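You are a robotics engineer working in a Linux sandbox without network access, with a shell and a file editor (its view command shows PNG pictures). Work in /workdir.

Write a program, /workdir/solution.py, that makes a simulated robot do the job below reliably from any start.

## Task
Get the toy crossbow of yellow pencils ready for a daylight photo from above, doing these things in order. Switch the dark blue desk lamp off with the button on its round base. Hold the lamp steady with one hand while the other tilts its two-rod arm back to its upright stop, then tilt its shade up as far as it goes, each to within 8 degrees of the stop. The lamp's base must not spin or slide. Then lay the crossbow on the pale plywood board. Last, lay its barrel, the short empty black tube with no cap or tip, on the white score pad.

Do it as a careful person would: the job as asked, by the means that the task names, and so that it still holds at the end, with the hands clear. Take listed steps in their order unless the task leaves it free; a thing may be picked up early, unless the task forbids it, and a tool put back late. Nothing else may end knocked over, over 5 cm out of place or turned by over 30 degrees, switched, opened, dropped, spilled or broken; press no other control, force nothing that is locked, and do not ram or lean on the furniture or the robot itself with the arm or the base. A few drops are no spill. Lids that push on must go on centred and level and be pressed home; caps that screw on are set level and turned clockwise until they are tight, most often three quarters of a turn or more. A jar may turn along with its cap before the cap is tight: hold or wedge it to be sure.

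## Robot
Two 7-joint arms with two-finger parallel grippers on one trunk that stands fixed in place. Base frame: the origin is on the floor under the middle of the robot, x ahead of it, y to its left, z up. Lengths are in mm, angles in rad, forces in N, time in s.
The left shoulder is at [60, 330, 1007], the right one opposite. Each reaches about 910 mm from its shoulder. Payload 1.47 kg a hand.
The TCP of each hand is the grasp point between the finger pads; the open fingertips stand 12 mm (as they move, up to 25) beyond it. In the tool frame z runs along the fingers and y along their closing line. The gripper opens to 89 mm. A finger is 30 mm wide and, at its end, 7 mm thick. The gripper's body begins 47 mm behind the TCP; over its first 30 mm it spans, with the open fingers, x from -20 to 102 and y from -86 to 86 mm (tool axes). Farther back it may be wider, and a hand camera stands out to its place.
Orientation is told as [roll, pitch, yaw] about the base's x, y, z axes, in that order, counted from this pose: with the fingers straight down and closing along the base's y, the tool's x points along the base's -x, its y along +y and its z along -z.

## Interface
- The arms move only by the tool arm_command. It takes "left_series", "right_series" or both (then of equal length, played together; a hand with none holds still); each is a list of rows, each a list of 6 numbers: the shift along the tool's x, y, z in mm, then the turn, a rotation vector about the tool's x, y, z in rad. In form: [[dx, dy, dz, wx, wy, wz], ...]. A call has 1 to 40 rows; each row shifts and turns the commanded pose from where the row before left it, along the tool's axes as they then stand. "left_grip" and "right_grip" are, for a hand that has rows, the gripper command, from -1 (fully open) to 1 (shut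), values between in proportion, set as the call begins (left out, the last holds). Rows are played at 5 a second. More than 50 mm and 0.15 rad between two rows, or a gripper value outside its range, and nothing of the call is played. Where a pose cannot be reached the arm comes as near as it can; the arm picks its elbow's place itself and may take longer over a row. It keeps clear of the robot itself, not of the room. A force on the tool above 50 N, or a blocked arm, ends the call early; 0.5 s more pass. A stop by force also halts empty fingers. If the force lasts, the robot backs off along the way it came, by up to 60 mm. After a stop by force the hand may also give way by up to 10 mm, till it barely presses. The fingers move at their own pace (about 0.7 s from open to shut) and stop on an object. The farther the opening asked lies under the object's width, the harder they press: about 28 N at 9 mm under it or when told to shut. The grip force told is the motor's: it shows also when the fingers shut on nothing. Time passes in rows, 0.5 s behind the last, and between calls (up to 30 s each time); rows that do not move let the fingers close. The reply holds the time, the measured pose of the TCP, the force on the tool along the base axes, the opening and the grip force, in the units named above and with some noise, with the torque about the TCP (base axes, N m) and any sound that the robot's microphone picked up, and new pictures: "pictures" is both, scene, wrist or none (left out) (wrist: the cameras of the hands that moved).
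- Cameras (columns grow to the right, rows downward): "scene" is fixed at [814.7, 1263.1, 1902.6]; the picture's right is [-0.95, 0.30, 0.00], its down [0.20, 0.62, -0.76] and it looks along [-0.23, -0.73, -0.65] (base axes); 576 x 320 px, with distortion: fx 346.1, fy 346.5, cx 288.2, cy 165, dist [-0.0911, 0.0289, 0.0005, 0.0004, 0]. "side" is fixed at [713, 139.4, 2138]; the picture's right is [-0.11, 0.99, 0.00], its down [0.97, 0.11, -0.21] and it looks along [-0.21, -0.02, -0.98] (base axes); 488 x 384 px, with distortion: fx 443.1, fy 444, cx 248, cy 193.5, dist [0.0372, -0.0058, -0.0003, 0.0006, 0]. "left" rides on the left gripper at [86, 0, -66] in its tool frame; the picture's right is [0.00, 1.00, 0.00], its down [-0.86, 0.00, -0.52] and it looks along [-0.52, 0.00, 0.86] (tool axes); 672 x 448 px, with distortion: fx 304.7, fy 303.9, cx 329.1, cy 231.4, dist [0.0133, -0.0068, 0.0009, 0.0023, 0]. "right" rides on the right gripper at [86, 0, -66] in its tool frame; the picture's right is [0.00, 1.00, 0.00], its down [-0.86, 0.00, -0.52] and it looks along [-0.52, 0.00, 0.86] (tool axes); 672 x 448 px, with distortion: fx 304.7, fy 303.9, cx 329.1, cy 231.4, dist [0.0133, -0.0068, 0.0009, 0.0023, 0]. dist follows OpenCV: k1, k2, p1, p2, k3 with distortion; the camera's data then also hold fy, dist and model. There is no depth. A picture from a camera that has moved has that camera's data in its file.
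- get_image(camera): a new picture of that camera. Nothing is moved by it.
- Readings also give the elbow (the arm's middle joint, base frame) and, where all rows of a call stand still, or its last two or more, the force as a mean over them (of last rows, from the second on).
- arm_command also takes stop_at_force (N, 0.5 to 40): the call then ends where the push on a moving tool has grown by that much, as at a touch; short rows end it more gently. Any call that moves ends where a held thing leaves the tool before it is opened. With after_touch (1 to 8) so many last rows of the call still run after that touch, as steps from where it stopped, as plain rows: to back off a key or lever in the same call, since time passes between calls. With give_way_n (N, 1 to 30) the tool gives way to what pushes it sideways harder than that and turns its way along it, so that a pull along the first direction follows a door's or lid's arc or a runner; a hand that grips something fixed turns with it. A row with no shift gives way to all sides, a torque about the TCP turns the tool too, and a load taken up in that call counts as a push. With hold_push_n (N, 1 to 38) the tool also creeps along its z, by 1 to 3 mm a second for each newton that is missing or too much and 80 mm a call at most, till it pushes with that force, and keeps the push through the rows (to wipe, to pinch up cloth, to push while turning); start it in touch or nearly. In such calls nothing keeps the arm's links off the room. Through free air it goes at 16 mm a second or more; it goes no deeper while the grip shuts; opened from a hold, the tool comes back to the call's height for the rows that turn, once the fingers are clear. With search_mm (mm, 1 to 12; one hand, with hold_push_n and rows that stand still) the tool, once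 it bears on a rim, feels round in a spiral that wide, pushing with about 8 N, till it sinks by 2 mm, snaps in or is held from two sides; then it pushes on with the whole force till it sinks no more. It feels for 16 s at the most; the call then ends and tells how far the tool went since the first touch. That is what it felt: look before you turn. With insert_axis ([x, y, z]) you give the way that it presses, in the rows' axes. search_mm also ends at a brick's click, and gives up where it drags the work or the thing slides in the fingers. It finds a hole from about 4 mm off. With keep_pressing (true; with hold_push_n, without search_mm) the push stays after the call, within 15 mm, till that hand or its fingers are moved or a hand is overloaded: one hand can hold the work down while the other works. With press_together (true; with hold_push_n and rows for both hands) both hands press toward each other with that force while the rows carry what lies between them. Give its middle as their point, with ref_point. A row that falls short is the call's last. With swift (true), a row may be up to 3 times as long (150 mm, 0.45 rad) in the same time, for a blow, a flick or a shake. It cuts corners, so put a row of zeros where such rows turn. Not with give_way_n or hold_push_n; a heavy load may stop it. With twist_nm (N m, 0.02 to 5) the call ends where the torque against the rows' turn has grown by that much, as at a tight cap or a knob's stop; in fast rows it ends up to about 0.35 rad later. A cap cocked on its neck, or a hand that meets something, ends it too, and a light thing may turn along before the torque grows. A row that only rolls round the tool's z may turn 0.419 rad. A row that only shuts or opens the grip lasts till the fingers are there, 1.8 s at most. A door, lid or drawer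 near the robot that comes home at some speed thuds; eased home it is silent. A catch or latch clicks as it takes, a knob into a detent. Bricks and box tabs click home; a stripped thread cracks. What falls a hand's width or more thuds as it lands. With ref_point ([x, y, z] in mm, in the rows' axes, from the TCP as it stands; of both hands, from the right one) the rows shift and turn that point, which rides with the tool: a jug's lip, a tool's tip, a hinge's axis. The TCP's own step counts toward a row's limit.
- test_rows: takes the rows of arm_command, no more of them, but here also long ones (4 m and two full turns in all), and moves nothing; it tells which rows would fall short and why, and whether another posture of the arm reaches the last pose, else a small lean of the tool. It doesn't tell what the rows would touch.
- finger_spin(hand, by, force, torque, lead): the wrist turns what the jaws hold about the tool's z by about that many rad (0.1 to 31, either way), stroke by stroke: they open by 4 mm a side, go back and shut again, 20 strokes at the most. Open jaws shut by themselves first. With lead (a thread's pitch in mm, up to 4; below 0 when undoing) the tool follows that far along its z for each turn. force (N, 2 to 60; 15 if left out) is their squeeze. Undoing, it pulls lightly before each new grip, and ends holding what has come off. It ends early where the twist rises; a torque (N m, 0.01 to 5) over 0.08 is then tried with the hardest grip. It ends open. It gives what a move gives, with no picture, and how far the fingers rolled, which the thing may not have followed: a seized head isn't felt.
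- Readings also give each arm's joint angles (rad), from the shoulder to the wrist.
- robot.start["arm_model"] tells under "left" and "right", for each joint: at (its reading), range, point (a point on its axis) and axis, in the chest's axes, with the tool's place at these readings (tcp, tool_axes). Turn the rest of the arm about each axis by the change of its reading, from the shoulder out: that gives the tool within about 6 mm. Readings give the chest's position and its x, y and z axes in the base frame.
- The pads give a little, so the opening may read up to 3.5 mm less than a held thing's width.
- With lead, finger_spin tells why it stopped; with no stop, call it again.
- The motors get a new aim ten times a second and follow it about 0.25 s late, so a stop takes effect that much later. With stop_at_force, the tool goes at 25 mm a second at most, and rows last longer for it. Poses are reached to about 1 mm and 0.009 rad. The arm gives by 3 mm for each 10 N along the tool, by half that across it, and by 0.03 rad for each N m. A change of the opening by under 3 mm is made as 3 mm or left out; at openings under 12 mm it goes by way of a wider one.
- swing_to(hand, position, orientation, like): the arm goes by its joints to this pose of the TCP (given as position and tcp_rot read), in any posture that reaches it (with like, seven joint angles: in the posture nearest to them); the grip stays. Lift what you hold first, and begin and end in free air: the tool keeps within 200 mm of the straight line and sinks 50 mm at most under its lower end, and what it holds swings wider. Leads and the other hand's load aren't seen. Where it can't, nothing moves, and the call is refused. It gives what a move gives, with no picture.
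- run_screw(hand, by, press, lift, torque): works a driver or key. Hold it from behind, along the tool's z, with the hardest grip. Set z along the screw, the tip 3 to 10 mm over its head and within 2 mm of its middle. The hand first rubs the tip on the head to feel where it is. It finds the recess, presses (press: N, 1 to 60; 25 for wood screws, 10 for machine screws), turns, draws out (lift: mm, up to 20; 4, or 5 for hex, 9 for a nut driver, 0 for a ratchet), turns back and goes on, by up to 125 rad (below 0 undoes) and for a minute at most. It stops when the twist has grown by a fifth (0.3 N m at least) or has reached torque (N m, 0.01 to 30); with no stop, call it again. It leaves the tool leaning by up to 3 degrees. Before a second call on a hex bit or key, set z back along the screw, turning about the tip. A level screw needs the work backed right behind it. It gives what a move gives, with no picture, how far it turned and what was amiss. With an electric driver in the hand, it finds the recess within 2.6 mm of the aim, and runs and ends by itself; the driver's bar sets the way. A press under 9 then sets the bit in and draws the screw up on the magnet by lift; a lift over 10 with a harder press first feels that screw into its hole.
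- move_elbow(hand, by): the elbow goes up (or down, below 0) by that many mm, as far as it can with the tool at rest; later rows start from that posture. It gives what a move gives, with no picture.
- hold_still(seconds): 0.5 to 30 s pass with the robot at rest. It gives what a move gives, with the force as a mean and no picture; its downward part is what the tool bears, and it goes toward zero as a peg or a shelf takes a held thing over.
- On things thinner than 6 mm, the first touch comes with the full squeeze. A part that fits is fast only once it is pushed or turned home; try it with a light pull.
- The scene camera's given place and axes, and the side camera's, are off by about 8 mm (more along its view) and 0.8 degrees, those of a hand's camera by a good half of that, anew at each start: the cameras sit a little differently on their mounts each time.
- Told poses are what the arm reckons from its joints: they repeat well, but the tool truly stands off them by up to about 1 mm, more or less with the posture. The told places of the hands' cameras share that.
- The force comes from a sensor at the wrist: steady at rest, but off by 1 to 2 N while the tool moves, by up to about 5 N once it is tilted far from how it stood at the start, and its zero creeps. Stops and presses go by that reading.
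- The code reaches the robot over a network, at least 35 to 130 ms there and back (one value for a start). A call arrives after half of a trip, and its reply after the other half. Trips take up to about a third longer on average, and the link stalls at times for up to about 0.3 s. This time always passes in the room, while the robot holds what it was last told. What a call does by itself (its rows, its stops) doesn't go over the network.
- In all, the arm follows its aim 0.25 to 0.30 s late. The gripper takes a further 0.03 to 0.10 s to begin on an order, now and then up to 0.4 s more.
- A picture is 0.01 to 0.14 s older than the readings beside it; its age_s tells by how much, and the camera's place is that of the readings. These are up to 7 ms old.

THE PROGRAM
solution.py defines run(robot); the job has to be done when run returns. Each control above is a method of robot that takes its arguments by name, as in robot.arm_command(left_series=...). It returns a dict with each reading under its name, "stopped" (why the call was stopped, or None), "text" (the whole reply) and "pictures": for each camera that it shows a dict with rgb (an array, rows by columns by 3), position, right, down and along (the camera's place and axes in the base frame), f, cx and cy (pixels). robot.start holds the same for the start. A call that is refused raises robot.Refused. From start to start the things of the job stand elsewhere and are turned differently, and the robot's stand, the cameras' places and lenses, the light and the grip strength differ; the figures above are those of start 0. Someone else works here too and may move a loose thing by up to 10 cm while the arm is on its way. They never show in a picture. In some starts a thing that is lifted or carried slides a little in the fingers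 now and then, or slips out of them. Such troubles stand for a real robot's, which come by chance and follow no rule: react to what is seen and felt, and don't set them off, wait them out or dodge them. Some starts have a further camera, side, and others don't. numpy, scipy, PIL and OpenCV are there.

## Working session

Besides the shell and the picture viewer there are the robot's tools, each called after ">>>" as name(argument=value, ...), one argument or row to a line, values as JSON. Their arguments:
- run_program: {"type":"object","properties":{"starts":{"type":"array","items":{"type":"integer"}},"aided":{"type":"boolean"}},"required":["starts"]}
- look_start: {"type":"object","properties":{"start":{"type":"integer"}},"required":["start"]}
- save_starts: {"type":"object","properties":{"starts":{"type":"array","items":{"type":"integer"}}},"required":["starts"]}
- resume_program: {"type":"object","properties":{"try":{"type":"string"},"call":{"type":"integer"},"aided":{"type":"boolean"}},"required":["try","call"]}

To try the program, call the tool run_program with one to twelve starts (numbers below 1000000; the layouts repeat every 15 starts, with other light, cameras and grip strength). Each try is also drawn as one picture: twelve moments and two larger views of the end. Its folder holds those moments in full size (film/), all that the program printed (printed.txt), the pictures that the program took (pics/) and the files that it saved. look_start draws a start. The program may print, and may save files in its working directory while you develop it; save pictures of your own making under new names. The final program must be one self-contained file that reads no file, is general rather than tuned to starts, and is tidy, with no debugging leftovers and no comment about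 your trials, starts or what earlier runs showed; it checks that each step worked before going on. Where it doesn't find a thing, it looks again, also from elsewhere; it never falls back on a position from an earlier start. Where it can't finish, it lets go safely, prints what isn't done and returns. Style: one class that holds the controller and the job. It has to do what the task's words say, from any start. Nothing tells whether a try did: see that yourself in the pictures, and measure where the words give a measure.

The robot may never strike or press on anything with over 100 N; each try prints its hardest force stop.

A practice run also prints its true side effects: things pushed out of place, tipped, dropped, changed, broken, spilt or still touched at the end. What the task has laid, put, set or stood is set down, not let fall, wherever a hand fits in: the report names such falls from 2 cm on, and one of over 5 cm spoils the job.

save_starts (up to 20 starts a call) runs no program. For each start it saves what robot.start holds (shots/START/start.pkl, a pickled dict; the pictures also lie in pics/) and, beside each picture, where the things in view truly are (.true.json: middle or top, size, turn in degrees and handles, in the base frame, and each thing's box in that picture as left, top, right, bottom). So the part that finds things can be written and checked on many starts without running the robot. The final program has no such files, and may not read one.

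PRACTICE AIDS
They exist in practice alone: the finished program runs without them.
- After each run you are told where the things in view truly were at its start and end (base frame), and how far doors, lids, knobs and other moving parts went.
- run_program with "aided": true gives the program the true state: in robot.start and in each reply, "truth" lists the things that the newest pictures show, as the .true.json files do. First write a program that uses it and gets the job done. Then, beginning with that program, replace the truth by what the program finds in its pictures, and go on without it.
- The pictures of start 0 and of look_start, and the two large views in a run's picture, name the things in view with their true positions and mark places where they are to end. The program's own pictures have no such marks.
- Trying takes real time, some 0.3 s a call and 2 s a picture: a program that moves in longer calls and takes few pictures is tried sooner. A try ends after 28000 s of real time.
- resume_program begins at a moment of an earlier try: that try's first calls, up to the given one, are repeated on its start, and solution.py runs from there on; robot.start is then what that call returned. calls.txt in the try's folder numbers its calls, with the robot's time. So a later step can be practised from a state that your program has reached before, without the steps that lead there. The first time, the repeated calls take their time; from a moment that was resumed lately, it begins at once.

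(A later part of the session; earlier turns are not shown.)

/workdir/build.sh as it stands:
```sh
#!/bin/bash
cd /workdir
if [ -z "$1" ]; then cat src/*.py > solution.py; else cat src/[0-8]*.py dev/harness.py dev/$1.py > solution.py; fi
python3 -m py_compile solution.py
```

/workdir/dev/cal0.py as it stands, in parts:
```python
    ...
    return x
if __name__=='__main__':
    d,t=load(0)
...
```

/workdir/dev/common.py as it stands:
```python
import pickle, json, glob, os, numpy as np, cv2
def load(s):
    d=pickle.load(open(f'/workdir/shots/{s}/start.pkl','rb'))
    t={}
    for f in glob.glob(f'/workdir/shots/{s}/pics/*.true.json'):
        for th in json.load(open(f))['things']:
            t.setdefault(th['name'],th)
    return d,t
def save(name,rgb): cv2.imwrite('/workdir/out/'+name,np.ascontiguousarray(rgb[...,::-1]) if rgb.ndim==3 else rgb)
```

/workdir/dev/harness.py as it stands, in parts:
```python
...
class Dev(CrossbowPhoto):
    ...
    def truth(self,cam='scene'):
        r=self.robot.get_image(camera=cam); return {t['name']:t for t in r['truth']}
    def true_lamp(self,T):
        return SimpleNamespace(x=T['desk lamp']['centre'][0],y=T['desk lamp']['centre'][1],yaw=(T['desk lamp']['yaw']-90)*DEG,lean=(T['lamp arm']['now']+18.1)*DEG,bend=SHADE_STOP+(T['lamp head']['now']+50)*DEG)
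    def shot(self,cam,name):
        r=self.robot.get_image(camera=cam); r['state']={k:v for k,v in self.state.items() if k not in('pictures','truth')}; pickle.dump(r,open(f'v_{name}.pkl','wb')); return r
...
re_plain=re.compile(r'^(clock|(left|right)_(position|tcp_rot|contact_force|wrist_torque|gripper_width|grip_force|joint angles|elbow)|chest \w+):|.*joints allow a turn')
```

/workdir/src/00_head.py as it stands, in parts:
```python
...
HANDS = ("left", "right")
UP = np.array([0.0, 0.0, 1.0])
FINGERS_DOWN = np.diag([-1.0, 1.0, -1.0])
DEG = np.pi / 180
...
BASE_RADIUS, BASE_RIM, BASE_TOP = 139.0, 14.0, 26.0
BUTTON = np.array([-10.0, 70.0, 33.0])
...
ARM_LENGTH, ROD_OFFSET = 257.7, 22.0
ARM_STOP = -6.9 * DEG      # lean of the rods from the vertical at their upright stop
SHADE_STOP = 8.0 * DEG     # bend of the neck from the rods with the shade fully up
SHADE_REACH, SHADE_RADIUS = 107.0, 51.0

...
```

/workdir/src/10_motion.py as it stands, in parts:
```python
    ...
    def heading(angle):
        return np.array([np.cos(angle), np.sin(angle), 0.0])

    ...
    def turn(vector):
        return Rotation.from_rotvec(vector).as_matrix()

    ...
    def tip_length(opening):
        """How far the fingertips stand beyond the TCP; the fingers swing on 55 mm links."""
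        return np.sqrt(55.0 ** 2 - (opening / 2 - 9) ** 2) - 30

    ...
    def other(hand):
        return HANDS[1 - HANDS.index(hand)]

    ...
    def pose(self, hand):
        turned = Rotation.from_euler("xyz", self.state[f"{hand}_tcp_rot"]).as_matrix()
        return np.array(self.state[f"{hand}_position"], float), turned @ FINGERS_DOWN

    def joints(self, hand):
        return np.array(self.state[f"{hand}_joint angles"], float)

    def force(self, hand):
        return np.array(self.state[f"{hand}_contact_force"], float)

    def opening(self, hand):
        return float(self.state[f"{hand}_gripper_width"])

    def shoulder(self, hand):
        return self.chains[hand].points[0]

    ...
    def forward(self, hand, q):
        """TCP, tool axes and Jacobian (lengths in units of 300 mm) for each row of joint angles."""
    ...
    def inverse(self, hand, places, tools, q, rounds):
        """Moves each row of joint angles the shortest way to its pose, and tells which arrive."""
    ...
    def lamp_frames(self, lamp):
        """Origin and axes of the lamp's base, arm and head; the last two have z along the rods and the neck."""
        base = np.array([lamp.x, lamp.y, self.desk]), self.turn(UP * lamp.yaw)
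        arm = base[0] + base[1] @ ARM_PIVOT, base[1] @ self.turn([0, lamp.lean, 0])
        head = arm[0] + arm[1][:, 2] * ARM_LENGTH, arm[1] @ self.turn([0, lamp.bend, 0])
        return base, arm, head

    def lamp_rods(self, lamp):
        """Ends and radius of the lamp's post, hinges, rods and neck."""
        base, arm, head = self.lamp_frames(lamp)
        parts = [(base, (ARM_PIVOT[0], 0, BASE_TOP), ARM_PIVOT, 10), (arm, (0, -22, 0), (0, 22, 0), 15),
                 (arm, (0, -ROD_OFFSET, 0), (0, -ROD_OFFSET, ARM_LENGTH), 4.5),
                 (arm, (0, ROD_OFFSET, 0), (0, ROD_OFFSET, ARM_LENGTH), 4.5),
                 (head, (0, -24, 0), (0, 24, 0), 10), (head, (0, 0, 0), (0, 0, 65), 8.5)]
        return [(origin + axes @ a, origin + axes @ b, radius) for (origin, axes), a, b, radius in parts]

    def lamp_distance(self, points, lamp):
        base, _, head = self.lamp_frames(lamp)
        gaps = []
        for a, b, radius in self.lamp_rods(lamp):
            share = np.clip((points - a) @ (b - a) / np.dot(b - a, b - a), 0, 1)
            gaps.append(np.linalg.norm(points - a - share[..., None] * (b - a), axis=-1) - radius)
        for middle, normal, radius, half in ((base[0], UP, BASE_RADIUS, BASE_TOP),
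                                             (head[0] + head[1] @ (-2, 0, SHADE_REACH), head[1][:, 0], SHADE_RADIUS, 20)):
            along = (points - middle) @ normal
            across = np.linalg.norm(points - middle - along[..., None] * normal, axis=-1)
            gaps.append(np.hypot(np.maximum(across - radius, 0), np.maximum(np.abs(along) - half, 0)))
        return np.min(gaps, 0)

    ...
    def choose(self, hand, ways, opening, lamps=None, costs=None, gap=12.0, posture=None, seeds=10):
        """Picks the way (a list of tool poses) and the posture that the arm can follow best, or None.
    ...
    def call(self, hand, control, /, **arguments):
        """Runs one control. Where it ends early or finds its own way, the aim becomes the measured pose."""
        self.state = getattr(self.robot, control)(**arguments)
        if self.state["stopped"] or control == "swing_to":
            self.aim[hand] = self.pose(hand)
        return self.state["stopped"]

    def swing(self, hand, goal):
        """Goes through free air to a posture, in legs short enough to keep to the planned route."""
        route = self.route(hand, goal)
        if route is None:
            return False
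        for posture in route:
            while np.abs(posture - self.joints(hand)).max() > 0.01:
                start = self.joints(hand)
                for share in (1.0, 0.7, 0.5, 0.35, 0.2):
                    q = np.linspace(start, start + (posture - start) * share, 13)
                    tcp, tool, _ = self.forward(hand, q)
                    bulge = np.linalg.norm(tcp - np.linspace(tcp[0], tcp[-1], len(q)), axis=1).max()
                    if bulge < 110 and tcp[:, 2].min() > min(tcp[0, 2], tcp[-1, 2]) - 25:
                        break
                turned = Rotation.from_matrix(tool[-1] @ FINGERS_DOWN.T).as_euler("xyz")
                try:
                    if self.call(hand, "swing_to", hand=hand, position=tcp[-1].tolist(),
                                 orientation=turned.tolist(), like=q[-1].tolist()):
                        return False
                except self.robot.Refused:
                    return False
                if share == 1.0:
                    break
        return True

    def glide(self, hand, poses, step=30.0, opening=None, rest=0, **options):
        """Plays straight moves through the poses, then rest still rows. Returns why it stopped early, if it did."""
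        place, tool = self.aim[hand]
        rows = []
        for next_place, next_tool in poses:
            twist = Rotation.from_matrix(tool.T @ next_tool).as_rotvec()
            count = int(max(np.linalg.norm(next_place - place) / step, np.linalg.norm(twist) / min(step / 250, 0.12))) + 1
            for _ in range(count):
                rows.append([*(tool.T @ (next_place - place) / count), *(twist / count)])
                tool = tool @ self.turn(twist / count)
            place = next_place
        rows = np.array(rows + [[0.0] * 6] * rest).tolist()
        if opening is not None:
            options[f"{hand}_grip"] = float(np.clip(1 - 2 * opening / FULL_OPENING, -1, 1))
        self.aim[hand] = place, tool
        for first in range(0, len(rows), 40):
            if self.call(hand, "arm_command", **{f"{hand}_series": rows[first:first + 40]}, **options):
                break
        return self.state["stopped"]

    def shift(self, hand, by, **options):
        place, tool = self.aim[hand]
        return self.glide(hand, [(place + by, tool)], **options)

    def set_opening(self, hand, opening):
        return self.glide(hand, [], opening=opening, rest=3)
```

```bash
cd /workdir; python3 - <<'EOF'
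s=open('src/00_head.py').read()
s=s.replace('''SHADE_STOP = 8.0 * DEG     # bend of the neck from the rods with the shade fully up
SHADE_REACH, SHADE_RADIUS = 107.0, 51.0''','''SHADE_STOP = 11.6 * DEG    # bend of the neck from the rods with the shade fully up
SHADE_REACH, SHADE_RADIUS, SHADE_FACE = 115.0, 51.0, 22.0''')
open('src/00_head.py','w').write(s)
s=open('src/10_motion.py').read()
s=s.replace("(head[0] + head[1] @ (-2, 0, SHADE_REACH), head[1][:, 0], SHADE_RADIUS, 20)","(head[0] + head[1] @ (4, 0, SHADE_REACH), head[1][:, 0], SHADE_RADIUS, 19)").replace("(0, 0, 65), 8.5)","(0, 0, 75), 7)")
a=s.index("    def swing(self"); b=s.index("    def glide(")
s=s[:a]+'''    def swing(self, hand, goal):
        """Goes through free air to a posture, in legs short enough to keep to the planned route."""
        route = self.route(hand, goal)
        for posture in route or []:
            share = 0.0
            while share < 1.0:
                share = self.swing_leg(hand, posture)
                if not share:
                    return False
        return route is not None

    def swing_leg(self, hand, posture):
        """Swings as far toward a posture as one move may, and returns that share of the way."""
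        start = self.joints(hand)
        for share in (1.0, 0.7, 0.5, 0.35, 0.2, 0.1):
            q = np.linspace(start, start + (posture - start) * share, 13)
            tcp, tool, _ = self.forward(hand, q)
            bulge = np.linalg.norm(tcp - np.linspace(tcp[0], tcp[-1], len(q)), axis=1).max()
            if bulge > 110 or tcp[:, 2].min() < min(tcp[0, 2], tcp[-1, 2]) - 25:
                continue
            turned = Rotation.from_matrix(tool[-1] @ FINGERS_DOWN.T).as_euler("xyz")
            try:
                stopped = self.call(hand, "swing_to", hand=hand, position=tcp[-1].tolist(),
                                    orientation=turned.tolist(), like=q[-1].tolist())
            except self.robot.Refused:
                continue
            return 0.0 if stopped else share
        return 0.0

'''+s[b:]
open('src/10_motion.py','w').write(s)
EOF
cat > src/40_lamp.py <<'EOF'
    # ------------------------------------------------------------------ lamp: plans

    @staticmethod
    def reshaped(lamp, **changes):
        return SimpleNamespace(**{**vars(lamp), **changes})

    def lowest_edge(self, tool, opening, toward):
        """Middle of the fingertips' edge that leads in a direction, from the TCP."""
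        lead = np.round(toward @ tool, 2)
        return tool @ (15 * np.sign(lead[0]), (opening / 2 + 7) * np.sign(lead[1]), self.tip_length(opening))

    def plan_press(self, hand, spots, opening, rolls, hover=45.0):
        """Plans to come straight down on one of the spots with the fingertips, leaning no more than needed."""
        ways, costs = [], []
        for spot, lean, swerve, roll in product(spots, (0, 12, 24, 36, 48), (-40, -20, 0, 20, 40), rolls):
            outward = spot - self.shoulder(hand)
            toward = self.heading(np.arctan2(outward[1], outward[0]) + swerve * DEG)
            tool = self.axes(np.sin(lean * DEG) * toward - np.cos(lean * DEG) * UP, toward) @ self.turn(UP * roll * DEG)
            place = spot - self.lowest_edge(tool, opening, -UP)
            ways.append([(place + UP * hover, tool), (place, tool)])
            costs.append(lean / 60 + abs(swerve) / 200)
        return self.choose(hand, ways, opening, costs=costs, seeds=5)

    def plan_button(self, hand):
        origin, axes = self.lamp_frames(self.lamp)[0]
        return self.plan_press(hand, [origin + axes @ BUTTON], 0.0, (0, 90, -90, 180))

    def plan_hold(self, hand):
        """The front of the base is what would lift as the arm goes back, and it is clear of the button."""
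        origin, axes = self.lamp_frames(self.lamp)[0]
        return self.plan_press(hand, [origin + axes @ (62, side, BASE_TOP) for side in (-15, 15)], 30.0, (0, 180))

    def plan_arm(self, hand):
        """Plans to take one rod from its outer side and carry it round the lower hinge."""
        leans = np.linspace(self.lamp.lean, ARM_STOP - 4 * DEG, 4)
        lamps = [self.reshaped(self.lamp, lean=lean) for lean in leans]
        frames = [self.lamp_frames(lamp)[1] for lamp in lamps]
        ways, costs = [], []
        for side, aslant, slope, height, flip in product((-1, 1), (40, 55, 70, 85), (-30, -15, 0, 15, 30), (150, 185), (-1, 1)):
            inward = -np.array([np.cos(aslant * DEG), side * np.sin(aslant * DEG), 0])
            tool = self.axes(np.cos(slope * DEG) * inward + np.sin(slope * DEG) * UP, flip * UP)
            place = np.array([0, side * ROD_OFFSET, height]) - 10 * tool[:, 2]
            way = [(origin + axes @ place, axes @ tool) for origin, axes in frames]
            ways.append([(way[0][0] - 70 * way[0][1][:, 2], way[0][1])] + way + [(way[-1][0] - 70 * way[-1][1][:, 2], way[-1][1])])
            costs.append(abs(slope) / 80 + abs(aslant - 70) / 120 + (185 - height) / 120)
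        return self.choose(hand, ways, 40.0, lamps=lamps[:1] + lamps + lamps[-1:], costs=costs, seeds=8)

    def plan_shade(self, hand):
        """Plans to push the shade round the upper hinge with the fingertips on its flat face."""
        bends = np.linspace(self.lamp.bend, SHADE_STOP - 5 * DEG, 4)
        lamps = [self.reshaped(self.lamp, bend=bend) for bend in bends]
        frames = [self.lamp_frames(lamp)[2] for lamp in lamps]
        ways, costs = [], []
        for first, last, swerve, roll in product((35, 50, 65), (45, 60, 75), (-30, -15, 0, 15, 30), (0, 90, -90)):
            way = []
            for (origin, axes), attack in zip(frames, np.linspace(first, last, len(frames)) * DEG):
                along = self.turn([swerve * DEG, 0, 0]) @ (-np.sin(attack), 0, -np.cos(attack))
                tool = axes @ self.axes(along, np.array([1.0, 0, 0])) @ self.turn(UP * roll * DEG)
                spot = origin + axes @ (SHADE_FACE, 0, SHADE_REACH + 18)
                way.append((spot - self.lowest_edge(tool, 0.0, -axes[:, 0]), tool))
            ways.append([(way[0][0] + 45 * frames[0][1][:, 0], way[0][1])] + way + [(way[-1][0] + 60 * frames[-1][1][:, 0], way[-1][1])])
            costs.append(abs(swerve) / 100 + abs(roll) / 400 + abs(first - last) / 200)
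        return self.choose(hand, ways, 0.0, lamps=lamps[:1] + lamps + lamps[-1:], costs=costs, gap=6.0, seeds=8)

EOF
cat > dev/plan0.py <<'EOF'
import sys; sys.path.insert(0,'dev')
from common import *
import time
exec(''.join(open(f).read() for f in sorted(glob.glob('src/[0-8]*.py'))+['dev/harness.py']))
class Fake:
    def __init__(s,d): s.start=d
def put(c,h,q,w):
    c.state=dict(c.state); c.state[h+'_joint angles']=list(q); c.state[h+'_gripper_width']=w
def show(n,p):
    if p is None: print('   ',n,'NONE'); return
    print('   ',n,p.hand,'cost %.2f gap %.0f ag %.2f'%(p.cost,p.gap,p.agility),p.posture,'z',p.way[1][1][:,2],'x',p.way[1][1][:,0],'p',p.way[1][0].round())
if __name__=='__main__':
    d,t=load(0)
    for x,y in[(650,330),(700,280),(650,130),(700,180),(650,-270),(700,30),(650,-70),(700,-320),(700,330),(600,230)]:
        c=Dev(Fake(d)); c.lamp=c.true_lamp(t); c.lamp.x=x; c.lamp.y=y; print(x,y); t0=time.time()
        park={'left':[-.5,-.5,0,1.9,0,1.7,0],'right':[-.5,-.5,0,1.9,0,1.7,0]}
        for h in HANDS: put(c,h,park[h],89)
        for h in HANDS: show('button',c.plan_button(h))
        near='left' if y>0 else 'right'; far=c.other(near)
        p=c.plan_hold(far); show('hold',p)
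        if p is None: continue
        q,_=c.inverse(far,p.way[1][0][None],p.way[1][1][None],p.posture[None],30); put(c,far,q[0],30)
        show('arm',c.plan_arm(near)); c.lamp.lean=ARM_STOP
        show('shade',c.plan_shade(near)); print('    time',time.time()-t0)
EOF
python3 dev/plan0.py
```

```text
650 330
    button left cost 1.02 gap 29 ag 0.21 [ 0.96  0.51 -0.76  2.21  0.43  0.01  1.74] z [ 0.57  0.14 -0.81] x [-0.23  0.97  0.  ] p [652. 258. 807.]
    button right cost 0.59 gap 31 ag 0.19 [ 0.86  1.12 -0.15  0.92  0.22  0.49  1.47] z [ 0.42  0.41 -0.81] x [ 0.7  -0.71  0.  ] p [654. 254. 807.]
    hold right cost 0.31 gap 45 ag 0.20 [ 0.85  1.1   0.06  0.95 -0.08  0.47  0.04] z [ 0.37  0.45 -0.81] x [0.51 0.63 0.59] p [587. 313. 805.]
    arm left cost -0.39 gap 46 ag 0.24 [-0.68  0.5  -0.01  1.71  1.5   1.99  0.39] z [ 0.29 -0.94  0.19] x [ 0.55  0.   -0.83] p [ 605.  361. 1113.]
    shade left cost 0.44 gap 47 ag 0.14 [ 0.61 -0.34 -0.46  2.57 -2.86  1.34 -0.78] z [0.82 0.21 0.53] x [ 0.4   0.45 -0.8 ] p [ 606.  332. 1250.]
    time 1.665513277053833
700 280
    button left cost 0.95 gap 30 ag 0.23 [ 0.93  0.66 -0.71  1.96  0.58  0.13  1.63] z [ 0.58  0.1  -0.81] x [-0.17  0.99  0.  ] p [702. 209. 807.]
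    button right cost 0.62 gap 31 ag 0.17 [ 0.62  1.14  0.15  0.88 -0.21  0.51 -1.48] z [ 0.45  0.38 -0.81] x [-0.64  0.77  0.  ] p [703. 205. 807.]
    hold right cost 0.28 gap 45 ag 0.21 [ 0.77  1.08  0.06  0.99 -0.09  0.45  0.04] z [ 0.41  0.42 -0.81] x [0.56 0.58 0.59] p [636. 263. 805.]
    arm left cost -0.28 gap 46 ag 0.17 [-0.54  0.54 -0.01  1.66  1.59  1.89  0.42] z [ 0.29 -0.94  0.19] x [ 0.55  0.   -0.83] p [ 655.  311. 1113.]
    shade left cost 0.16 gap 47 ag 0.17 [ 0.22 -0.1   0.03  2.37 -2.71  1.34 -0.73] z [0.82 0.21 0.53] x [ 0.4   0.45 -0.8 ] p [ 656.  282. 1250.]
    time 1.1408493518829346
650 130
    button left cost 1.12 gap 19 ag 0.24 [-0.32  0.65  0.71  1.95 -0.55  0.14 -0.08] z [ 0.42 -0.41 -0.81] x [ 0.58 -0.56  0.59] p [658.  61. 811.]
    button right cost 0.11 gap 36 ag 0.35 [ 0.53  0.69  0.05  1.56 -0.06  0.48 -1.53] z [ 0.34  0.22 -0.91] x [-0.54  0.84  0.  ] p [657.  58. 808.]
    hold right cost 0.13 gap 33 ag 0.36 [ 0.67  0.64  0.03  1.66 -0.03  0.43  0.02] z [ 0.31  0.26 -0.91] x [0.7  0.59 0.41] p [591. 117. 805.]
    arm left cost -0.46 gap 46 ag 0.36 [-0.29  0.22 -0.01  2.11  1.71  1.7   0.27] z [ 0.29 -0.94  0.19] x [ 0.55  0.   -0.83] p [ 605.  161. 1113.]
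    shade left cost -0.12 gap 38 ag 0.23 [ 0.53 -0.3   0.01  2.35 -2.45  0.9  -0.62] z [0.97 0.   0.25] x [ 0.25  0.   -0.97] p [ 600.  130. 1254.]
    time 1.755746841430664
700 180
    button left cost 1.01 gap 30 ag 0.22 [-0.52  0.84  0.87  1.8  -0.93  0.28 -1.41] z [ 0.46 -0.37 -0.81] x [-0.63 -0.78  0.  ] p [703. 115. 807.]
    button right cost 0.21 gap 37 ag 0.22 [ 0.57  0.97  0.05  1.07 -0.06  0.69 -1.54] z [ 0.34  0.23 -0.91] x [-0.56  0.83  0.  ] p [707. 108. 808.]
    hold right cost 0.15 gap 45 ag 0.33 [ 0.75  0.86 -0.02  1.38  0.03  0.27 -0.02] z [ 0.44  0.4  -0.81] x [0.6  0.54 0.59] p [636. 193. 805.]
    arm left cost -0.39 gap 46 ag 0.26 [-0.38  0.4   0.02  1.85  1.67  1.74  0.35] z [ 0.29 -0.94  0.19] x [ 0.55  0.   -0.83] p [ 655.  211. 1113.]
    shade left cost -0.12 gap 47 ag 0.16 [ 0.37 -0.09  0.01  2.32 -2.8   1.23 -0.31] z [0.87 0.   0.5 ] x [ 0.5   0.   -0.87] p [ 656.  180. 1250.]
    time 1.1256844997406006
650 -270
    button NONE
    button right cost 0.77 gap 31 ag 0.21 [-0.33  0.72  0.04  1.48 -2.37 -0.72  0.05] z [ 0.46  0.37 -0.81] x [-0.63  0.78  0.  ] p [ 653. -345.  807.]
    hold left cost 0.16 gap 45 ag 0.32 [ 0.85  0.89 -0.02  1.34  0.04  0.29 -0.02] z [ 0.39 -0.44 -0.81] x [ 0.54 -0.6   0.59] p [ 586. -253.  805.]
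    arm right cost -0.41 gap 46 ag 0.30 [-0.53  0.39 -0.06  1.87  1.55  1.93  0.35] z [0.29 0.94 0.19] x [ 0.55  0.   -0.83] p [ 605. -301. 1113.]
    shade right cost 0.09 gap 47 ag 0.13 [ 0.25 -0.31 -0.    2.55 -2.8   1.24 -0.48] z [ 0.86 -0.11  0.5 ] x [ 0.47 -0.23 -0.85] p [ 606. -271. 1250.]
    time 1.1526916027069092
700 30
    button left cost 0.84 gap 12 ag 0.27 [ 0.37  0.74  0.15  1.61 -0.34  0.19  1.82] z [ 0.51 -0.29 -0.81] x [0.49 0.87 0.  ] p [703. -36. 807.]
    button right cost 0.12 gap 36 ag 0.35 [ 0.38  0.67  0.05  1.58 -0.06  0.47 -1.53] z [ 0.37  0.17 -0.91] x [-0.41  0.91  0.  ] p [707. -41. 808.]
    hold right cost 0.23 gap 45 ag 0.24 [ 0.58  0.58 -0.    1.88  0.01  0.05 -0.01] z [ 0.49  0.32 -0.81] x [0.68 0.44 0.59] p [636.  44. 805.]
    arm left cost -0.38 gap 46 ag 0.28 [-0.01  0.31 -0.04  1.97  1.88  1.52  0.27] z [ 0.29 -0.94  0.19] x [ 0.55  0.   -0.83] p [ 655.   61. 1113.]
    shade left cost -0.11 gap 42 ag 0.24 [ 0.61  0.02  0.06  2.03 -2.33  0.99 -0.73] z [0.97 0.   0.25] x [ 0.25  0.   -0.97] p [ 650.   30. 1254.]
    time 1.0946919918060303
650 -70
    button left cost 0.61 gap 27 ag 0.28 [ 0.46  0.81  0.24  1.48 -0.46  0.26  0.31] z [ 0.46 -0.36 -0.81] x [ 0.64 -0.5   0.59] p [ 658. -139.  811.]
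    button right cost 0.32 gap 33 ag 0.27 [ 0.05  0.45  0.25  1.97 -0.28  0.33 -1.37] z [ 0.39  0.12 -0.91] x [-0.3   0.95  0.  ] p [ 657. -141.  808.]
    hold left cost 0.24 gap 30 ag 0.31 [ 0.56  0.53  0.07  1.84 -0.08  0.36  0.06] z [ 0.33 -0.24 -0.91] x [ 0.74 -0.54  0.41] p [591. -57. 805.]
    arm right cost -0.42 gap 46 ag 0.36 [-0.09  0.18 -0.07  2.16  1.81  1.61  0.25] z [0.29 0.94 0.19] x [ 0.55  0.   -0.83] p [ 605. -101. 1113.]
    shade right cost -0.07 gap 34 ag 0.24 [ 0.65 -0.19  0.02  2.25 -2.33  0.99 -0.71] z [0.97 0.   0.25] x [ 0.25  0.   -0.97] p [ 600.  -70. 1254.]
    time 1.0967204570770264
700 -320
    button NONE
    button right cost 0.80 gap 36 ag 0.35 [-1.01  0.9   1.05  1.71 -0.71  0.68  1.19] z [ 0.33  0.23 -0.91] x [ 0.57 -0.82  0.  ] p [ 707. -392.  808.]
    hold left cost 0.58 gap 37 ag 0.23 [ 0.82  1.14  0.02  1.02 -0.05  0.15  0.04] z [ 0.5  -0.55 -0.67] x [ 0.45 -0.49  0.74] p [ 632. -299.  804.]
    arm right cost -0.30 gap 46 ag 0.31 [-0.58  0.44 -0.02  1.92  1.76  1.86  0.32] z [0.48 0.82 0.32] x [ 0.55  0.   -0.83] p [ 653. -350. 1111.]
    shade right cost 0.61 gap 33 ag 0.17 [ 0.11 -0.15  0.05  2.39 -2.78  1.29  0.9 ] z [ 0.82 -0.21  0.53] x [ 0.41  0.87 -0.29] p [ 653. -318. 1256.]
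    time 1.172806978225708
700 330
    button left cost 0.90 gap 31 ag 0.24 [ 0.84  0.62 -0.69  2.    0.48  0.1  -1.43] z [ 0.57  0.14 -0.81] x [ 0.24 -0.97  0.  ] p [702. 258. 807.]
    button right cost 1.04 gap 18 ag 0.16 [ 0.76  1.23 -0.04  0.85  0.09  0.23  1.52] z [ 0.55  0.5  -0.67] x [ 0.67 -0.74  0.  ] p [700. 251. 804.]
    hold right cost 0.68 gap 37 ag 0.19 [ 0.78  1.19  0.1   0.93 -0.23  0.19  0.14] z [ 0.5   0.55 -0.67] x [0.45 0.5  0.74] p [632. 309. 804.]
    arm left cost -0.27 gap 46 ag 0.30 [-0.69  0.46  0.08  1.9   1.72  1.83  0.33] z [ 0.48 -0.82  0.32] x [ 0.55  0.   -0.83] p [ 653.  360. 1111.]
    shade left cost 0.63 gap 28 ag 0.14 [ 0.09 -0.3  -0.01  2.31 -2.79  0.75  1.08] z [0.95 0.17 0.27] x [ 0.21 -0.97 -0.15] p [ 648.  327. 1262.]
    time 1.338193416595459
600 230
    button left cost 1.42 gap 16 ag 0.15 [ 0.96  0.46 -0.4   2.36  0.83 -0.45  1.39] z [ 0.74  0.04 -0.67] x [-0.05  1.    0.  ] p [597. 159. 804.]
    button right cost 0.12 gap 37 ag 0.32 [ 0.7   0.76  0.03  1.43 -0.04  0.53 -1.55] z [ 0.3   0.27 -0.91] x [-0.67  0.75  0.  ] p [607. 158. 808.]
    hold right cost 0.01 gap 42 ag 0.33 [ 0.82  0.75  0.04  1.46 -0.05  0.51  0.03] z [ 0.27  0.31 -0.91] x [0.6  0.69 0.41] p [540. 218. 805.]
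    arm left cost -0.47 gap 46 ag 0.39 [-0.52  0.21 -0.05  2.12  1.53  1.91  0.28] z [ 0.29 -0.94  0.19] x [ 0.55  0.   -0.83] p [ 555.  261. 1113.]
    shade left cost -0.05 gap 42 ag 0.27 [ 0.53 -0.58 -0.08  2.59 -2.38  0.95 -0.9 ] z [0.95 0.17 0.27] x [ 0.23  0.2  -0.95] p [ 550.  229. 1254.]
    time 1.3103642463684082
```

```bash
cd /workdir; cat > dev/ex5.py <<'EOF'
def run(robot):
    c=Dev(robot); c.verbose=False; T={t['name']:t for t in robot.start['truth']}; c.lamp=c.true_lamp(T)
    def extra(): return [x for x in c.state['text'].split('\n') if not re_plain.match(x) and 'mean force' not in x]
    def tr():
        T=c.truth('side'); T.update(c.truth('scene'))
        print('   TRUTH',T['desk lamp']['centre'],T['desk lamp']['yaw'],T['desk lamp']['tilt'],'arm',T['lamp arm']['now'],'head',T['lamp head']['now'])
    near='left' if c.lamp.y>0 else 'right'; far=c.other(near)
    for h in HANDS: print(c.swing(h,np.array([-.3,-.5,0,1.9,0,1.7,0])))
    h='right'; c.set_opening(h,0); p=c.plan_button(h); print(c.swing(h,p.posture))
    c.glide(h,[p.way[0],(p.way[1][0]+UP*10,p.way[1][1])],rest=1)
    c.shot(h,'button')
    c.shift(h,-UP*20,step=3,stop_at_force=2); print('touch',c.pose(h)[0]-p.way[1][0],c.force(h),extra())
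    for i in range(14):
        c.shift(h,-UP*1.0,rest=2); print('  ',i,c.pose(h)[0]-p.way[1][0],c.aim[h][0]-p.way[1][0],c.force(h),extra())
        if c.force(h)[2]>25: break
    c.glide(h,[p.way[0]]); print(extra()); c.shot(h,'button2')
    h=far; c.set_opening(h,30)
    if far=='left': c.swing('right',np.array([-.3,-.5,0,1.9,0,1.7,0]))
    p=c.plan_hold(h); print(c.swing(h,p.posture))
    c.glide(h,[p.way[0],(p.way[1][0]+UP*10,p.way[1][1])],rest=1)
    c.shift(h,-UP*20,step=3,stop_at_force=3); print('touch',c.pose(h)[0]-p.way[1][0],c.force(h),extra())
    c.glide(h,[],rest=12,hold_push_n=28,keep_pressing=True,insert_axis=(-UP@c.aim[h][1]).tolist()); print('hold',c.pose(h)[0]-p.way[1][0],c.force(h),extra())
    hold=p
    h=near; c.set_opening(h,40); p=c.plan_arm(h); print(c.swing(h,p.posture))
    c.glide(h,p.way[:2],rest=1); c.shot(h,'rod'); print('before',c.force(h))
    c.set_opening(h,0); print('grip',c.force(h),c.opening(h),c.force(far))
    o,A=c.lamp_frames(c.lamp)[1]; place=A.T@(p.way[1][0]-o); tool=A.T@p.way[1][1]
    for lean in list(np.arange(32.4,28,-1))+list(np.arange(25,-4,-5))+list(np.arange(-4,-14,-1)):
        o,A=c.lamp_frames(c.reshaped(c.lamp,lean=lean*DEG))[1]
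        c.glide(h,[(o+A@place,A@tool)],step=6,rest=2)
        print('  lean',lean,'F',c.force(h)@A,'lag',(c.pose(h)[0]-c.aim[h][0])@A,'T',np.array(c.state[h+'_wrist_torque'])@A,'far',c.force(far),c.pose(far)[0]-hold.way[1][0],extra())
        if np.linalg.norm(c.force(h))>30: break
    tr()
    o,A=c.lamp_frames(c.reshaped(c.lamp,lean=ARM_STOP))[1]; c.glide(h,[(o+A@place,A@tool)],step=6,rest=2); print(c.force(h)@A)
    c.set_opening(h,40); c.shift(h,-70*c.aim[h][1][:,2]); tr()
    c.lamp.lean=ARM_STOP; c.set_opening(h,0); p=c.plan_shade(h); print(c.swing(h,p.posture))
    c.glide(h,p.way[:1],rest=1); c.shot(h,'shade')
    o,A=c.lamp_frames(c.lamp)[2]
    c.glide(h,[(p.way[1][0]+10*A[:,0],p.way[1][1])]); c.shift(h,-20*A[:,0],step=3,stop_at_force=2); print('touch',(c.pose(h)[0]-p.way[1][0])@A,c.force(h)@A,extra())
    from scipy.spatial.transform import Slerp
    b=np.linspace(c.lamp.bend,SHADE_STOP-5*DEG,4); F=[c.lamp_frames(c.reshaped(c.lamp,bend=x))[2] for x in b]
    loc=np.array([A.T@(w[0]-o) for (o,A),w in zip(F,p.way[1:5])]); sl=Slerp(-b,Rotation.from_matrix([A.T@w[1] for (o,A),w in zip(F,p.way[1:5])]))
    for bend in np.r_[np.arange(59,16,-5),np.arange(16,0,-1.5)]*DEG:
        o,A=c.lamp_frames(c.reshaped(c.lamp,bend=bend))[2]; x=np.clip(-bend,-b[0],-b[-1])
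        c.glide(h,[(o+A@[np.interp(x,-b,loc[:,k]) for k in range(3)],A@sl(x).as_matrix())],step=6,rest=2)
        print('  bend %.1f'%(bend/DEG),'F',c.force(h)@A,'lag',(c.pose(h)[0]-c.aim[h][0])@A,'far',c.force(far),c.pose(far)[0]-hold.way[1][0],extra())
        if np.linalg.norm(c.force(h))>20: break
    tr()
    c.shift(h,60*A[:,0]); c.aim[far]=c.pose(far); c.shift(far,UP*60); print(c.pose(far)[0]-hold.way[1][0],extra()); tr()
EOF
./build.sh ex5
```

```text
(no output)
```

>>> run_program(
  starts=[0],
  aided=true,
)

```text
start 0: the program ran to its end; ended at 135 s after 98 calls; force stops 0; side effects: none; picture: runs/006_start0/film.png
truly, at the start (base frame, mm): lamp button middle [660.0, 160.0, 779.0], slid to -0.0 (shut 0.0, open 3.0); desk lamp middle [650.0, 230.0, 863.0], turned -90.0 degrees; lamp arm middle [644.0, 230.0, 1061.0], turned to 15.3 degrees (shut -25.0, open 35.0); lamp head middle [461.0, 231.0, 1161.0], turned to 0.0 degrees (shut -50.0, open 25.0); pencil crossbow middle [628.0, 547.0, 760.0], turned -90.0 degrees; plywood board middle [302.0, 378.0, 756.0], turned -119.0 degrees; pen barrel middle [331.0, -5.0, 754.0], turned 180.0 degrees; score pad middle [338.0, 144.0, 753.0], turned -167.0 degrees
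truly, at the end (base frame, mm): lamp button middle [661.0, 163.0, 779.0], slid to -0.0 (shut 0.0, open 3.0); desk lamp middle [652.0, 233.0, 863.0], turned -91.0 degrees; lamp arm middle [727.0, 231.0, 1080.0], turned to -25.0 degrees (shut -25.0, open 35.0); lamp head middle [729.0, 232.0, 1323.0], turned to -50.0 degrees (shut -50.0, open 25.0); pencil crossbow middle [628.0, 547.0, 760.0], turned -90.0 degrees; plywood board middle [302.0, 378.0, 756.0], turned -119.0 degrees; pen barrel middle [331.0, -5.0, 754.0], turned 180.0 degrees; score pad middle [338.0, 144.0, 753.0], turned -167.0 degrees; spring balance middle [564.0, 13.0, 757.0], turned -86.0 degrees; blue pen cap middle [813.0, 222.0, 755.0], turned 4.0 degrees; blue ballpoint pen middle [808.0, 285.0, 755.0], turned 4.0 degrees; red pen cap middle [834.0, 206.0, 755.0], turned -1.0 degrees; red ballpoint pen middle [834.0, 270.0, 755.0], turned -1.0 degrees; clothes peg trigger middle [629.0, 484.0, 771.0], turned to -0.0 degrees (shut 0.0, open 19.0); spring balance hook middle [572.0, -43.0, 757.0], slid to 0.0 (shut 0.0, open 62.0); lid middle [825.0, 60.0, 834.0], turned -90.0 degrees
truly, parts that move: lamp button slides from 0 (shut) to 3 (open) mm: -0 at the start, -0 to 3 on the way, -0 at the end; lamp arm turns from -25 (shut) to 35 (open) degrees: 15.3 at the start, -25 to 16 on the way, -25 at the end; lamp head turns from -50 (shut) to 25 (open) degrees: 0 at the start, -50 to 0.5 on the way, -50 at the end; spring balance hook slides from 0 (shut) to 62 (open) mm: 0 at the start, 0 to 0 on the way, 0 at the end; kitchen scale tare button slides from 0 (shut) to 2 (open) mm: -0 at the start, -0 to -0 on the way, -0 at the end; clothes peg trigger turns from 0 (shut) to 19 (open) degrees: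 -0 at the start, -0 to -0 on the way, -0 at the end
ll pressing with: 28']
  bend 49.0 F [10.18 -0.6  -0.37] lag [ 5.25  0.3  -2.62] far [-1.   2.9 27.1] [4.1  8.25 0.36] ['right_still pressing with: 28']
  bend 44.0 F [10.17 -0.2  -1.34] lag [ 4.85  0.5  -2.75] far [-1.   2.7 27.1] [4.1  8.25 0.36] ['right_still pressing with: 28']
  bend 39.0 F [10.1  -0.   -0.86] lag [ 4.47  1.   -2.69] far [-0.8  2.9 27.1] [4.1  8.25 0.36] ['right_still pressing with: 28']
  bend 34.0 F [ 8.82  0.3  -1.21] lag [ 3.38  1.4  -2.18] far [-1.1  3.  27.1] [4.1  8.25 0.36] ['right_still pressing with: 28']
  bend 29.0 F [ 9.02  1.   -2.27] lag [ 3.32  1.9  -2.05] far [-1.1  2.8 27.1] [4.1  8.25 0.36] ['right_still pressing with: 28']
  bend 24.0 F [ 8.98  1.4  -2.68] lag [ 3.27  2.1  -1.91] far [-1.   3.1 26.9] [4.1  8.25 0.36] ['right_still pressing with: 28']
  bend 19.0 F [ 9.08  1.5  -2.76] lag [ 3.19  2.6  -1.82] far [-1.1  2.9 27. ] [4.1  8.25 0.36] ['right_still pressing with: 28']
  bend 16.0 F [ 8.45  2.3  -2.8 ] lag [ 2.8   2.8  -1.34] far [-0.9  3.  26.9] [4.1  8.25 0.36] ['right_still pressing with: 28']
  bend 14.5 F [ 7.92  2.   -3.38] lag [ 3.15  2.7  -1.54] far [-0.7  3.2 27.2] [4.1  8.25 0.36] ['right_still pressing with: 28']
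  bend 13.0 F [ 8.46  1.3  -2.92] lag [ 2.8   3.1  -1.44] far [-0.7  2.8 26.9] [4.1  8.25 0.36] ['right_still pressing with: 28']
  bend 11.5 F [ 7.27  1.6  -3.03] lag [ 2.9   3.   -1.41] far [-1.2  2.9 27.1] [4.1  8.25 0.36] ['right_still pressing with: 28']
  bend 10.0 F [ 8.41  2.   -3.65] lag [ 2.95  3.4  -1.5 ] far [-0.9  2.9 26.9] [4.1  8.25 0.36] ['right_still pressing with: 28']
  bend 8.5 F [10.21  1.5  -3.92] lag [ 3.81  3.3  -1.28] far [-1.   2.9 26.9] [4.1  8.15 0.36] ['right_still pressing with: 28']
  bend 7.0 F [12.71  1.9  -5.28] lag [ 4.52  3.4  -1.71] far [-1.1  1.7 27.8] [4.5  7.35 1.16] ['right_still pressing with: 28']
  bend 5.5 F [13.15  1.5  -6.42] lag [ 4.24  3.   -2.07] far [-1.8  0.7 29.5] [4.6  7.25 2.36] ['right_still pressing with: 28']
  bend 4.0 F [13.19  1.1  -6.38] lag [ 4.    2.7  -2.06] far [-2.3  0.8 29.4] [4.5  7.25 3.36] ['right_still pressing with: 28']
  bend 2.5 F [13.1   1.1  -7.03] lag [ 4.58  2.2  -2.22] far [-2.7  0.2 29.6] [4.7  7.25 4.46] ['right_still pressing with: 28']
  bend 1.0 F [13.15  0.9  -6.99] lag [ 4.69  2.   -2.26] far [-3.   0.5 29.8] [4.8  7.35 5.46] ['right_still pressing with: 28']
   TRUTH [655.0, 234.0, 866.0] -92.0 2 arm -25.0 head -50.0
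[ 0.9   1.75 30.86] []
   TRUTH [652.0, 233.0, 863.0] -91.0 0 arm -25.0 head -50.0
```

```bash
cd /workdir; head -56 runs/006_start0/printed.txt | sed "s/'right_still pressing with: /'sp /" | cut -c1-230;  python3 -c "
import sys; sys.path.insert(0,'dev')
from common import *
ims=[list(pickle.load(open(f'runs/006_start0/v_{n}.pkl','rb'))['pictures'].values())[0]['rgb'] for n in('button','button2','rod','shade')]
ims+=[cv2.resize(cv2.imread(sorted(glob.glob('runs/006_start0/film/*'))[i])[...,::-1],(672,448)) for i in(5,9)]
save('a.png',np.vstack([np.hstack(ims[:3]),np.hstack(ims[3:6])]))
"
```

```text
True
True
True
touch [ 0.39  0.7  -2.71] [0.7 0.6 1.9] ['heard: click', "stopped in row 7 (right hand): the force on the tool changed by as much as was asked; the commanded pose now lies on the row's line, as far along as the tool got"]
   0 [ 0.69  0.8  -3.71] [ 0.39  0.7  -3.71] [0.4 0.3 2.5] []
   1 [ 0.59  0.5  -4.01] [ 0.39  0.7  -4.71] [0.1 0.  3.2] []
   2 [ 0.59  0.5  -4.11] [ 0.39  0.7  -5.71] [-0.3 -0.3  3.9] []
   3 [ 0.59  0.5  -4.21] [ 0.39  0.7  -6.71] [-0.8 -0.9  5. ] []
   4 [ 0.59  0.5  -4.31] [ 0.39  0.7  -7.71] [-1.7 -1.5  6.1] []
   5 [ 0.59  0.6  -4.51] [ 0.39  0.7  -8.71] [-2.3 -2.1  7.1] []
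   6 [ 0.69  0.6  -4.71] [ 0.39  0.7  -9.71] [-3.  -2.8  8.4] []
   7 [ 0.69  0.6  -4.71] [  0.39   0.7  -10.71] [-3.1 -2.7  8.6] []
   8 [ 0.79  0.7  -4.81] [  0.39   0.7  -11.71] [-3.6 -3.   9.4] []
   9 [ 1.19  1.1  -4.91] [  0.39   0.7  -12.71] [-2.8 -2.7 10. ] []
   10 [ 1.19  1.1  -5.01] [  0.39   0.7  -13.71] [-2.4 -2.4 10.3] []
   11 [ 1.29  1.1  -5.11] [  0.39   0.7  -14.71] [-2.9 -2.9 11.4] []
   12 [ 1.29  1.2  -5.31] [  0.39   0.7  -15.71] [-3.6 -3.5 12.5] []
   13 [ 1.49  1.3  -5.41] [  0.39   0.7  -16.71] [-4.1 -3.9 13.8] []
[]
True
touch [-0.2  -0.15  1.96] [-0.2  0.1  0.9] ["stopped in row 5 (right hand): the force on the tool changed by as much as was asked; the commanded pose now lies on the row's line, as far along as the tool got"]
hold [3.7  0.85 0.56] [-7.9 -9.7 27.9] ['sp 28']
True
before [0.  0.4 0. ]
grip [-2.2 -0.6 -0.2] 9.7 [-7.1 -8.3 27.4]
  lean 32.4 F [5.4  0.6  3.07] lag [ 1.55  0.8  -0.04] T [-0.12  0.21 -0.03] far [-7.  -7.9 27.2] [3.7  0.95 0.56] ['sp 28']
  lean 31.4 F [6.84 0.6  0.89] lag [ 2.48  0.5  -0.04] T [ 0.05  0.25 -0.11] far [-6.7 -8.  27.3] [3.7  0.95 0.56] ['sp 28']
  lean 30.4 F [6.12 0.3  1.04] lag [ 1.71  0.8  -0.08] T [-0.04  0.28 -0.01] far [-6.7 -7.9 27.1] [3.7  0.95 0.56] ['sp 28']
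  lean 29.4 F [7.06 0.2  2.14] lag [ 1.53  0.7  -0.05] T [ 0.03  0.16 -0.1 ] far [-6.7 -8.1 27. ] [3.7  0.95 0.56] ['sp 28']
  lean 28.4 F [7.21 0.4  2.65] lag [ 1.98  0.7  -0.3 ] T [-0.09  0.19  0.01] far [-6.5 -7.8 27.1] [3.7  0.95 0.56] ['sp 28']
  lean 25 F [6.67 0.3  1.79] lag [ 1.63  0.6  -0.15] T [-0.01  0.25 -0.13] far [-6.6 -7.8 27.2] [3.7  0.95 0.56] ['sp 28']
  lean 20 F [6.75 0.9  0.75] lag [ 1.84  0.9  -0.05] T [ 0.05  0.15 -0.1 ] far [-6.4 -7.9 27. ] [3.7  0.95 0.56] ['sp 28']
  lean 15 F [ 6.13  0.6  -0.84] lag [ 1.81  0.7  -0.15] T [ 0.07  0.2  -0.13] far [-6.8 -7.9 27.2] [3.7  0.95 0.56] ['sp 28']
  lean 10 F [ 5.54  0.5  -0.34] lag [1.21 0.6  0.12] T [ 0.07  0.19 -0.11] far [-6.7 -7.8 27.3] [3.7  0.95 0.56] ['sp 28']
  lean 5 F [ 5.24  0.6  -1.35] lag [0.77 0.6  0.07] T [ 0.02  0.14 -0.18] far [-6.6 -7.9 26.9] [3.7  0.95 0.56] ['sp 28']
  lean 0 F [ 5.3  0.4 -0.8] lag [0.58 0.6  0.2 ] T [ 0.    0.12 -0.15] far [-6.6 -7.9 27. ] [3.7  0.95 0.56] ['sp 28']
  lean -4 F [ 5.32  0.2  -1.37] lag [1.5  0.8  0.11] T [-0.05  0.09 -0.11] far [-6.7 -7.9 27. ] [3.7  0.95 0.56] ['sp 28']
  lean -5 F [ 5.59  0.7  -1.49] lag [1.24 0.8  0.2 ] T [-0.09  0.03 -0.05] far [-6.3 -7.8 27.3] [3.7  0.95 0.56] ['sp 28']
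  lean -6 F [ 5.42  0.3  -1.98] lag [ 1.54  0.8  -0.01] T [-0.04  0.11 -0.1 ] far [-6.7 -7.8 27.3] [3.7  0.95 0.56] ['sp 28']
  lean -7 F [ 5.18  0.5  -1.34] lag [1.88 0.8  0.13] T [-0.09  0.07 -0.12] far [-6.4 -7.9 27.2] [3.7  0.95 0.56] ['sp 28']
  lean -8 F [ 9.48 -0.   -2.95] lag [2.92 1.   0.22] T [-0.13  0.33 -0.09] far [-6.4 -7.8 27. ] [3.8  1.15 0.56] ['sp 28']
  lean -9 F [16.58 -1.3  -3.34] lag [ 4.77 -0.2   0.3 ] T [-0.06  0.64 -0.2 ] far [-1.6 -0.5 25.5] [3.9  4.85 0.46] ['sp 28']
  lean -10 F [ 9.57 -1.2  -3.31] lag [0. 0. 0.] T [ 0.02  0.41 -0.13] far [-2.1  1.  26.4] [4.   6.25 0.56] ['sp 28', 'stopped in row 3 (right hand): the held thing left the tool; the commanded pose is now the measured one']
  lean -11 F [19.29 -2.4  -2.94] lag [3.53 0.7  2.21] T [-0.19  0.86 -0.21] far [-1.9  1.7 29.2] [4.4  8.05 3.56] ['sp 28']
  lean -12 F [19.34 -2.1  -2.78] lag [4.22 1.3  2.92] T [-0.11  0.91 -0.25] far [-1.4  2.2 29.7] [3.9  8.45 5.16] ['sp 28']
  lean -13 F [19.92 -1.7  -1.73] lag [4.13 1.5  3.74] T [-0.16  0.91 -0.22] far [-1.   2.3 29.6] [4.   8.55 6.46] ['sp 28']
   TRUTH [656.0, 234.0, 867.0] -92.0 2 arm -25.0 head 0.4
[-0.09 -2.7   0.92]
   TRUTH [652.0, 235.0, 863.0] -92.0 0 arm -25.0 head 0.5
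True
touch [-0.94 -0.2   0.11] [ 0.9  -0.2  -0.64] ['sp 28', "stopped in row 5 (left hand): the force on the tool changed by as much as was asked; the commanded pose now lies on the row's line, as far along as the tool got"]
  bend 59.0 F [ 2.68 -1.1   3.11] lag [ 4.5  -0.4  -2.12] far [-1.1  2.6 27.3] [4.1  8.25 0.36] ['sp 28']
  bend 54.0 F [ 9.97 -1.5   0.29] lag [ 5.78 -0.2  -2.8 ] far [-1.1  2.7 27.1] [4.1  8.25 0.36] ['sp 28']
  bend 49.0 F [10.18 -0.6  -0.37] lag [ 5.25  0.3  -2.62] far [-1.   2.9 27.1] [4.1  8.25 0.36] ['sp 28']
  bend 44.0 F [10.17 -0.2  -1.34] lag [ 4.85  0.5  -2.75] far [-1.   2.7 27.1] [4.1  8.25 0.36] ['sp 28']
  bend 39.0 F [10.1  -0.   -0.86] lag [ 4.47  1.   -2.69] far [-0.8  2.9 27.1] [4.1  8.25 0.36] ['sp 28']
```

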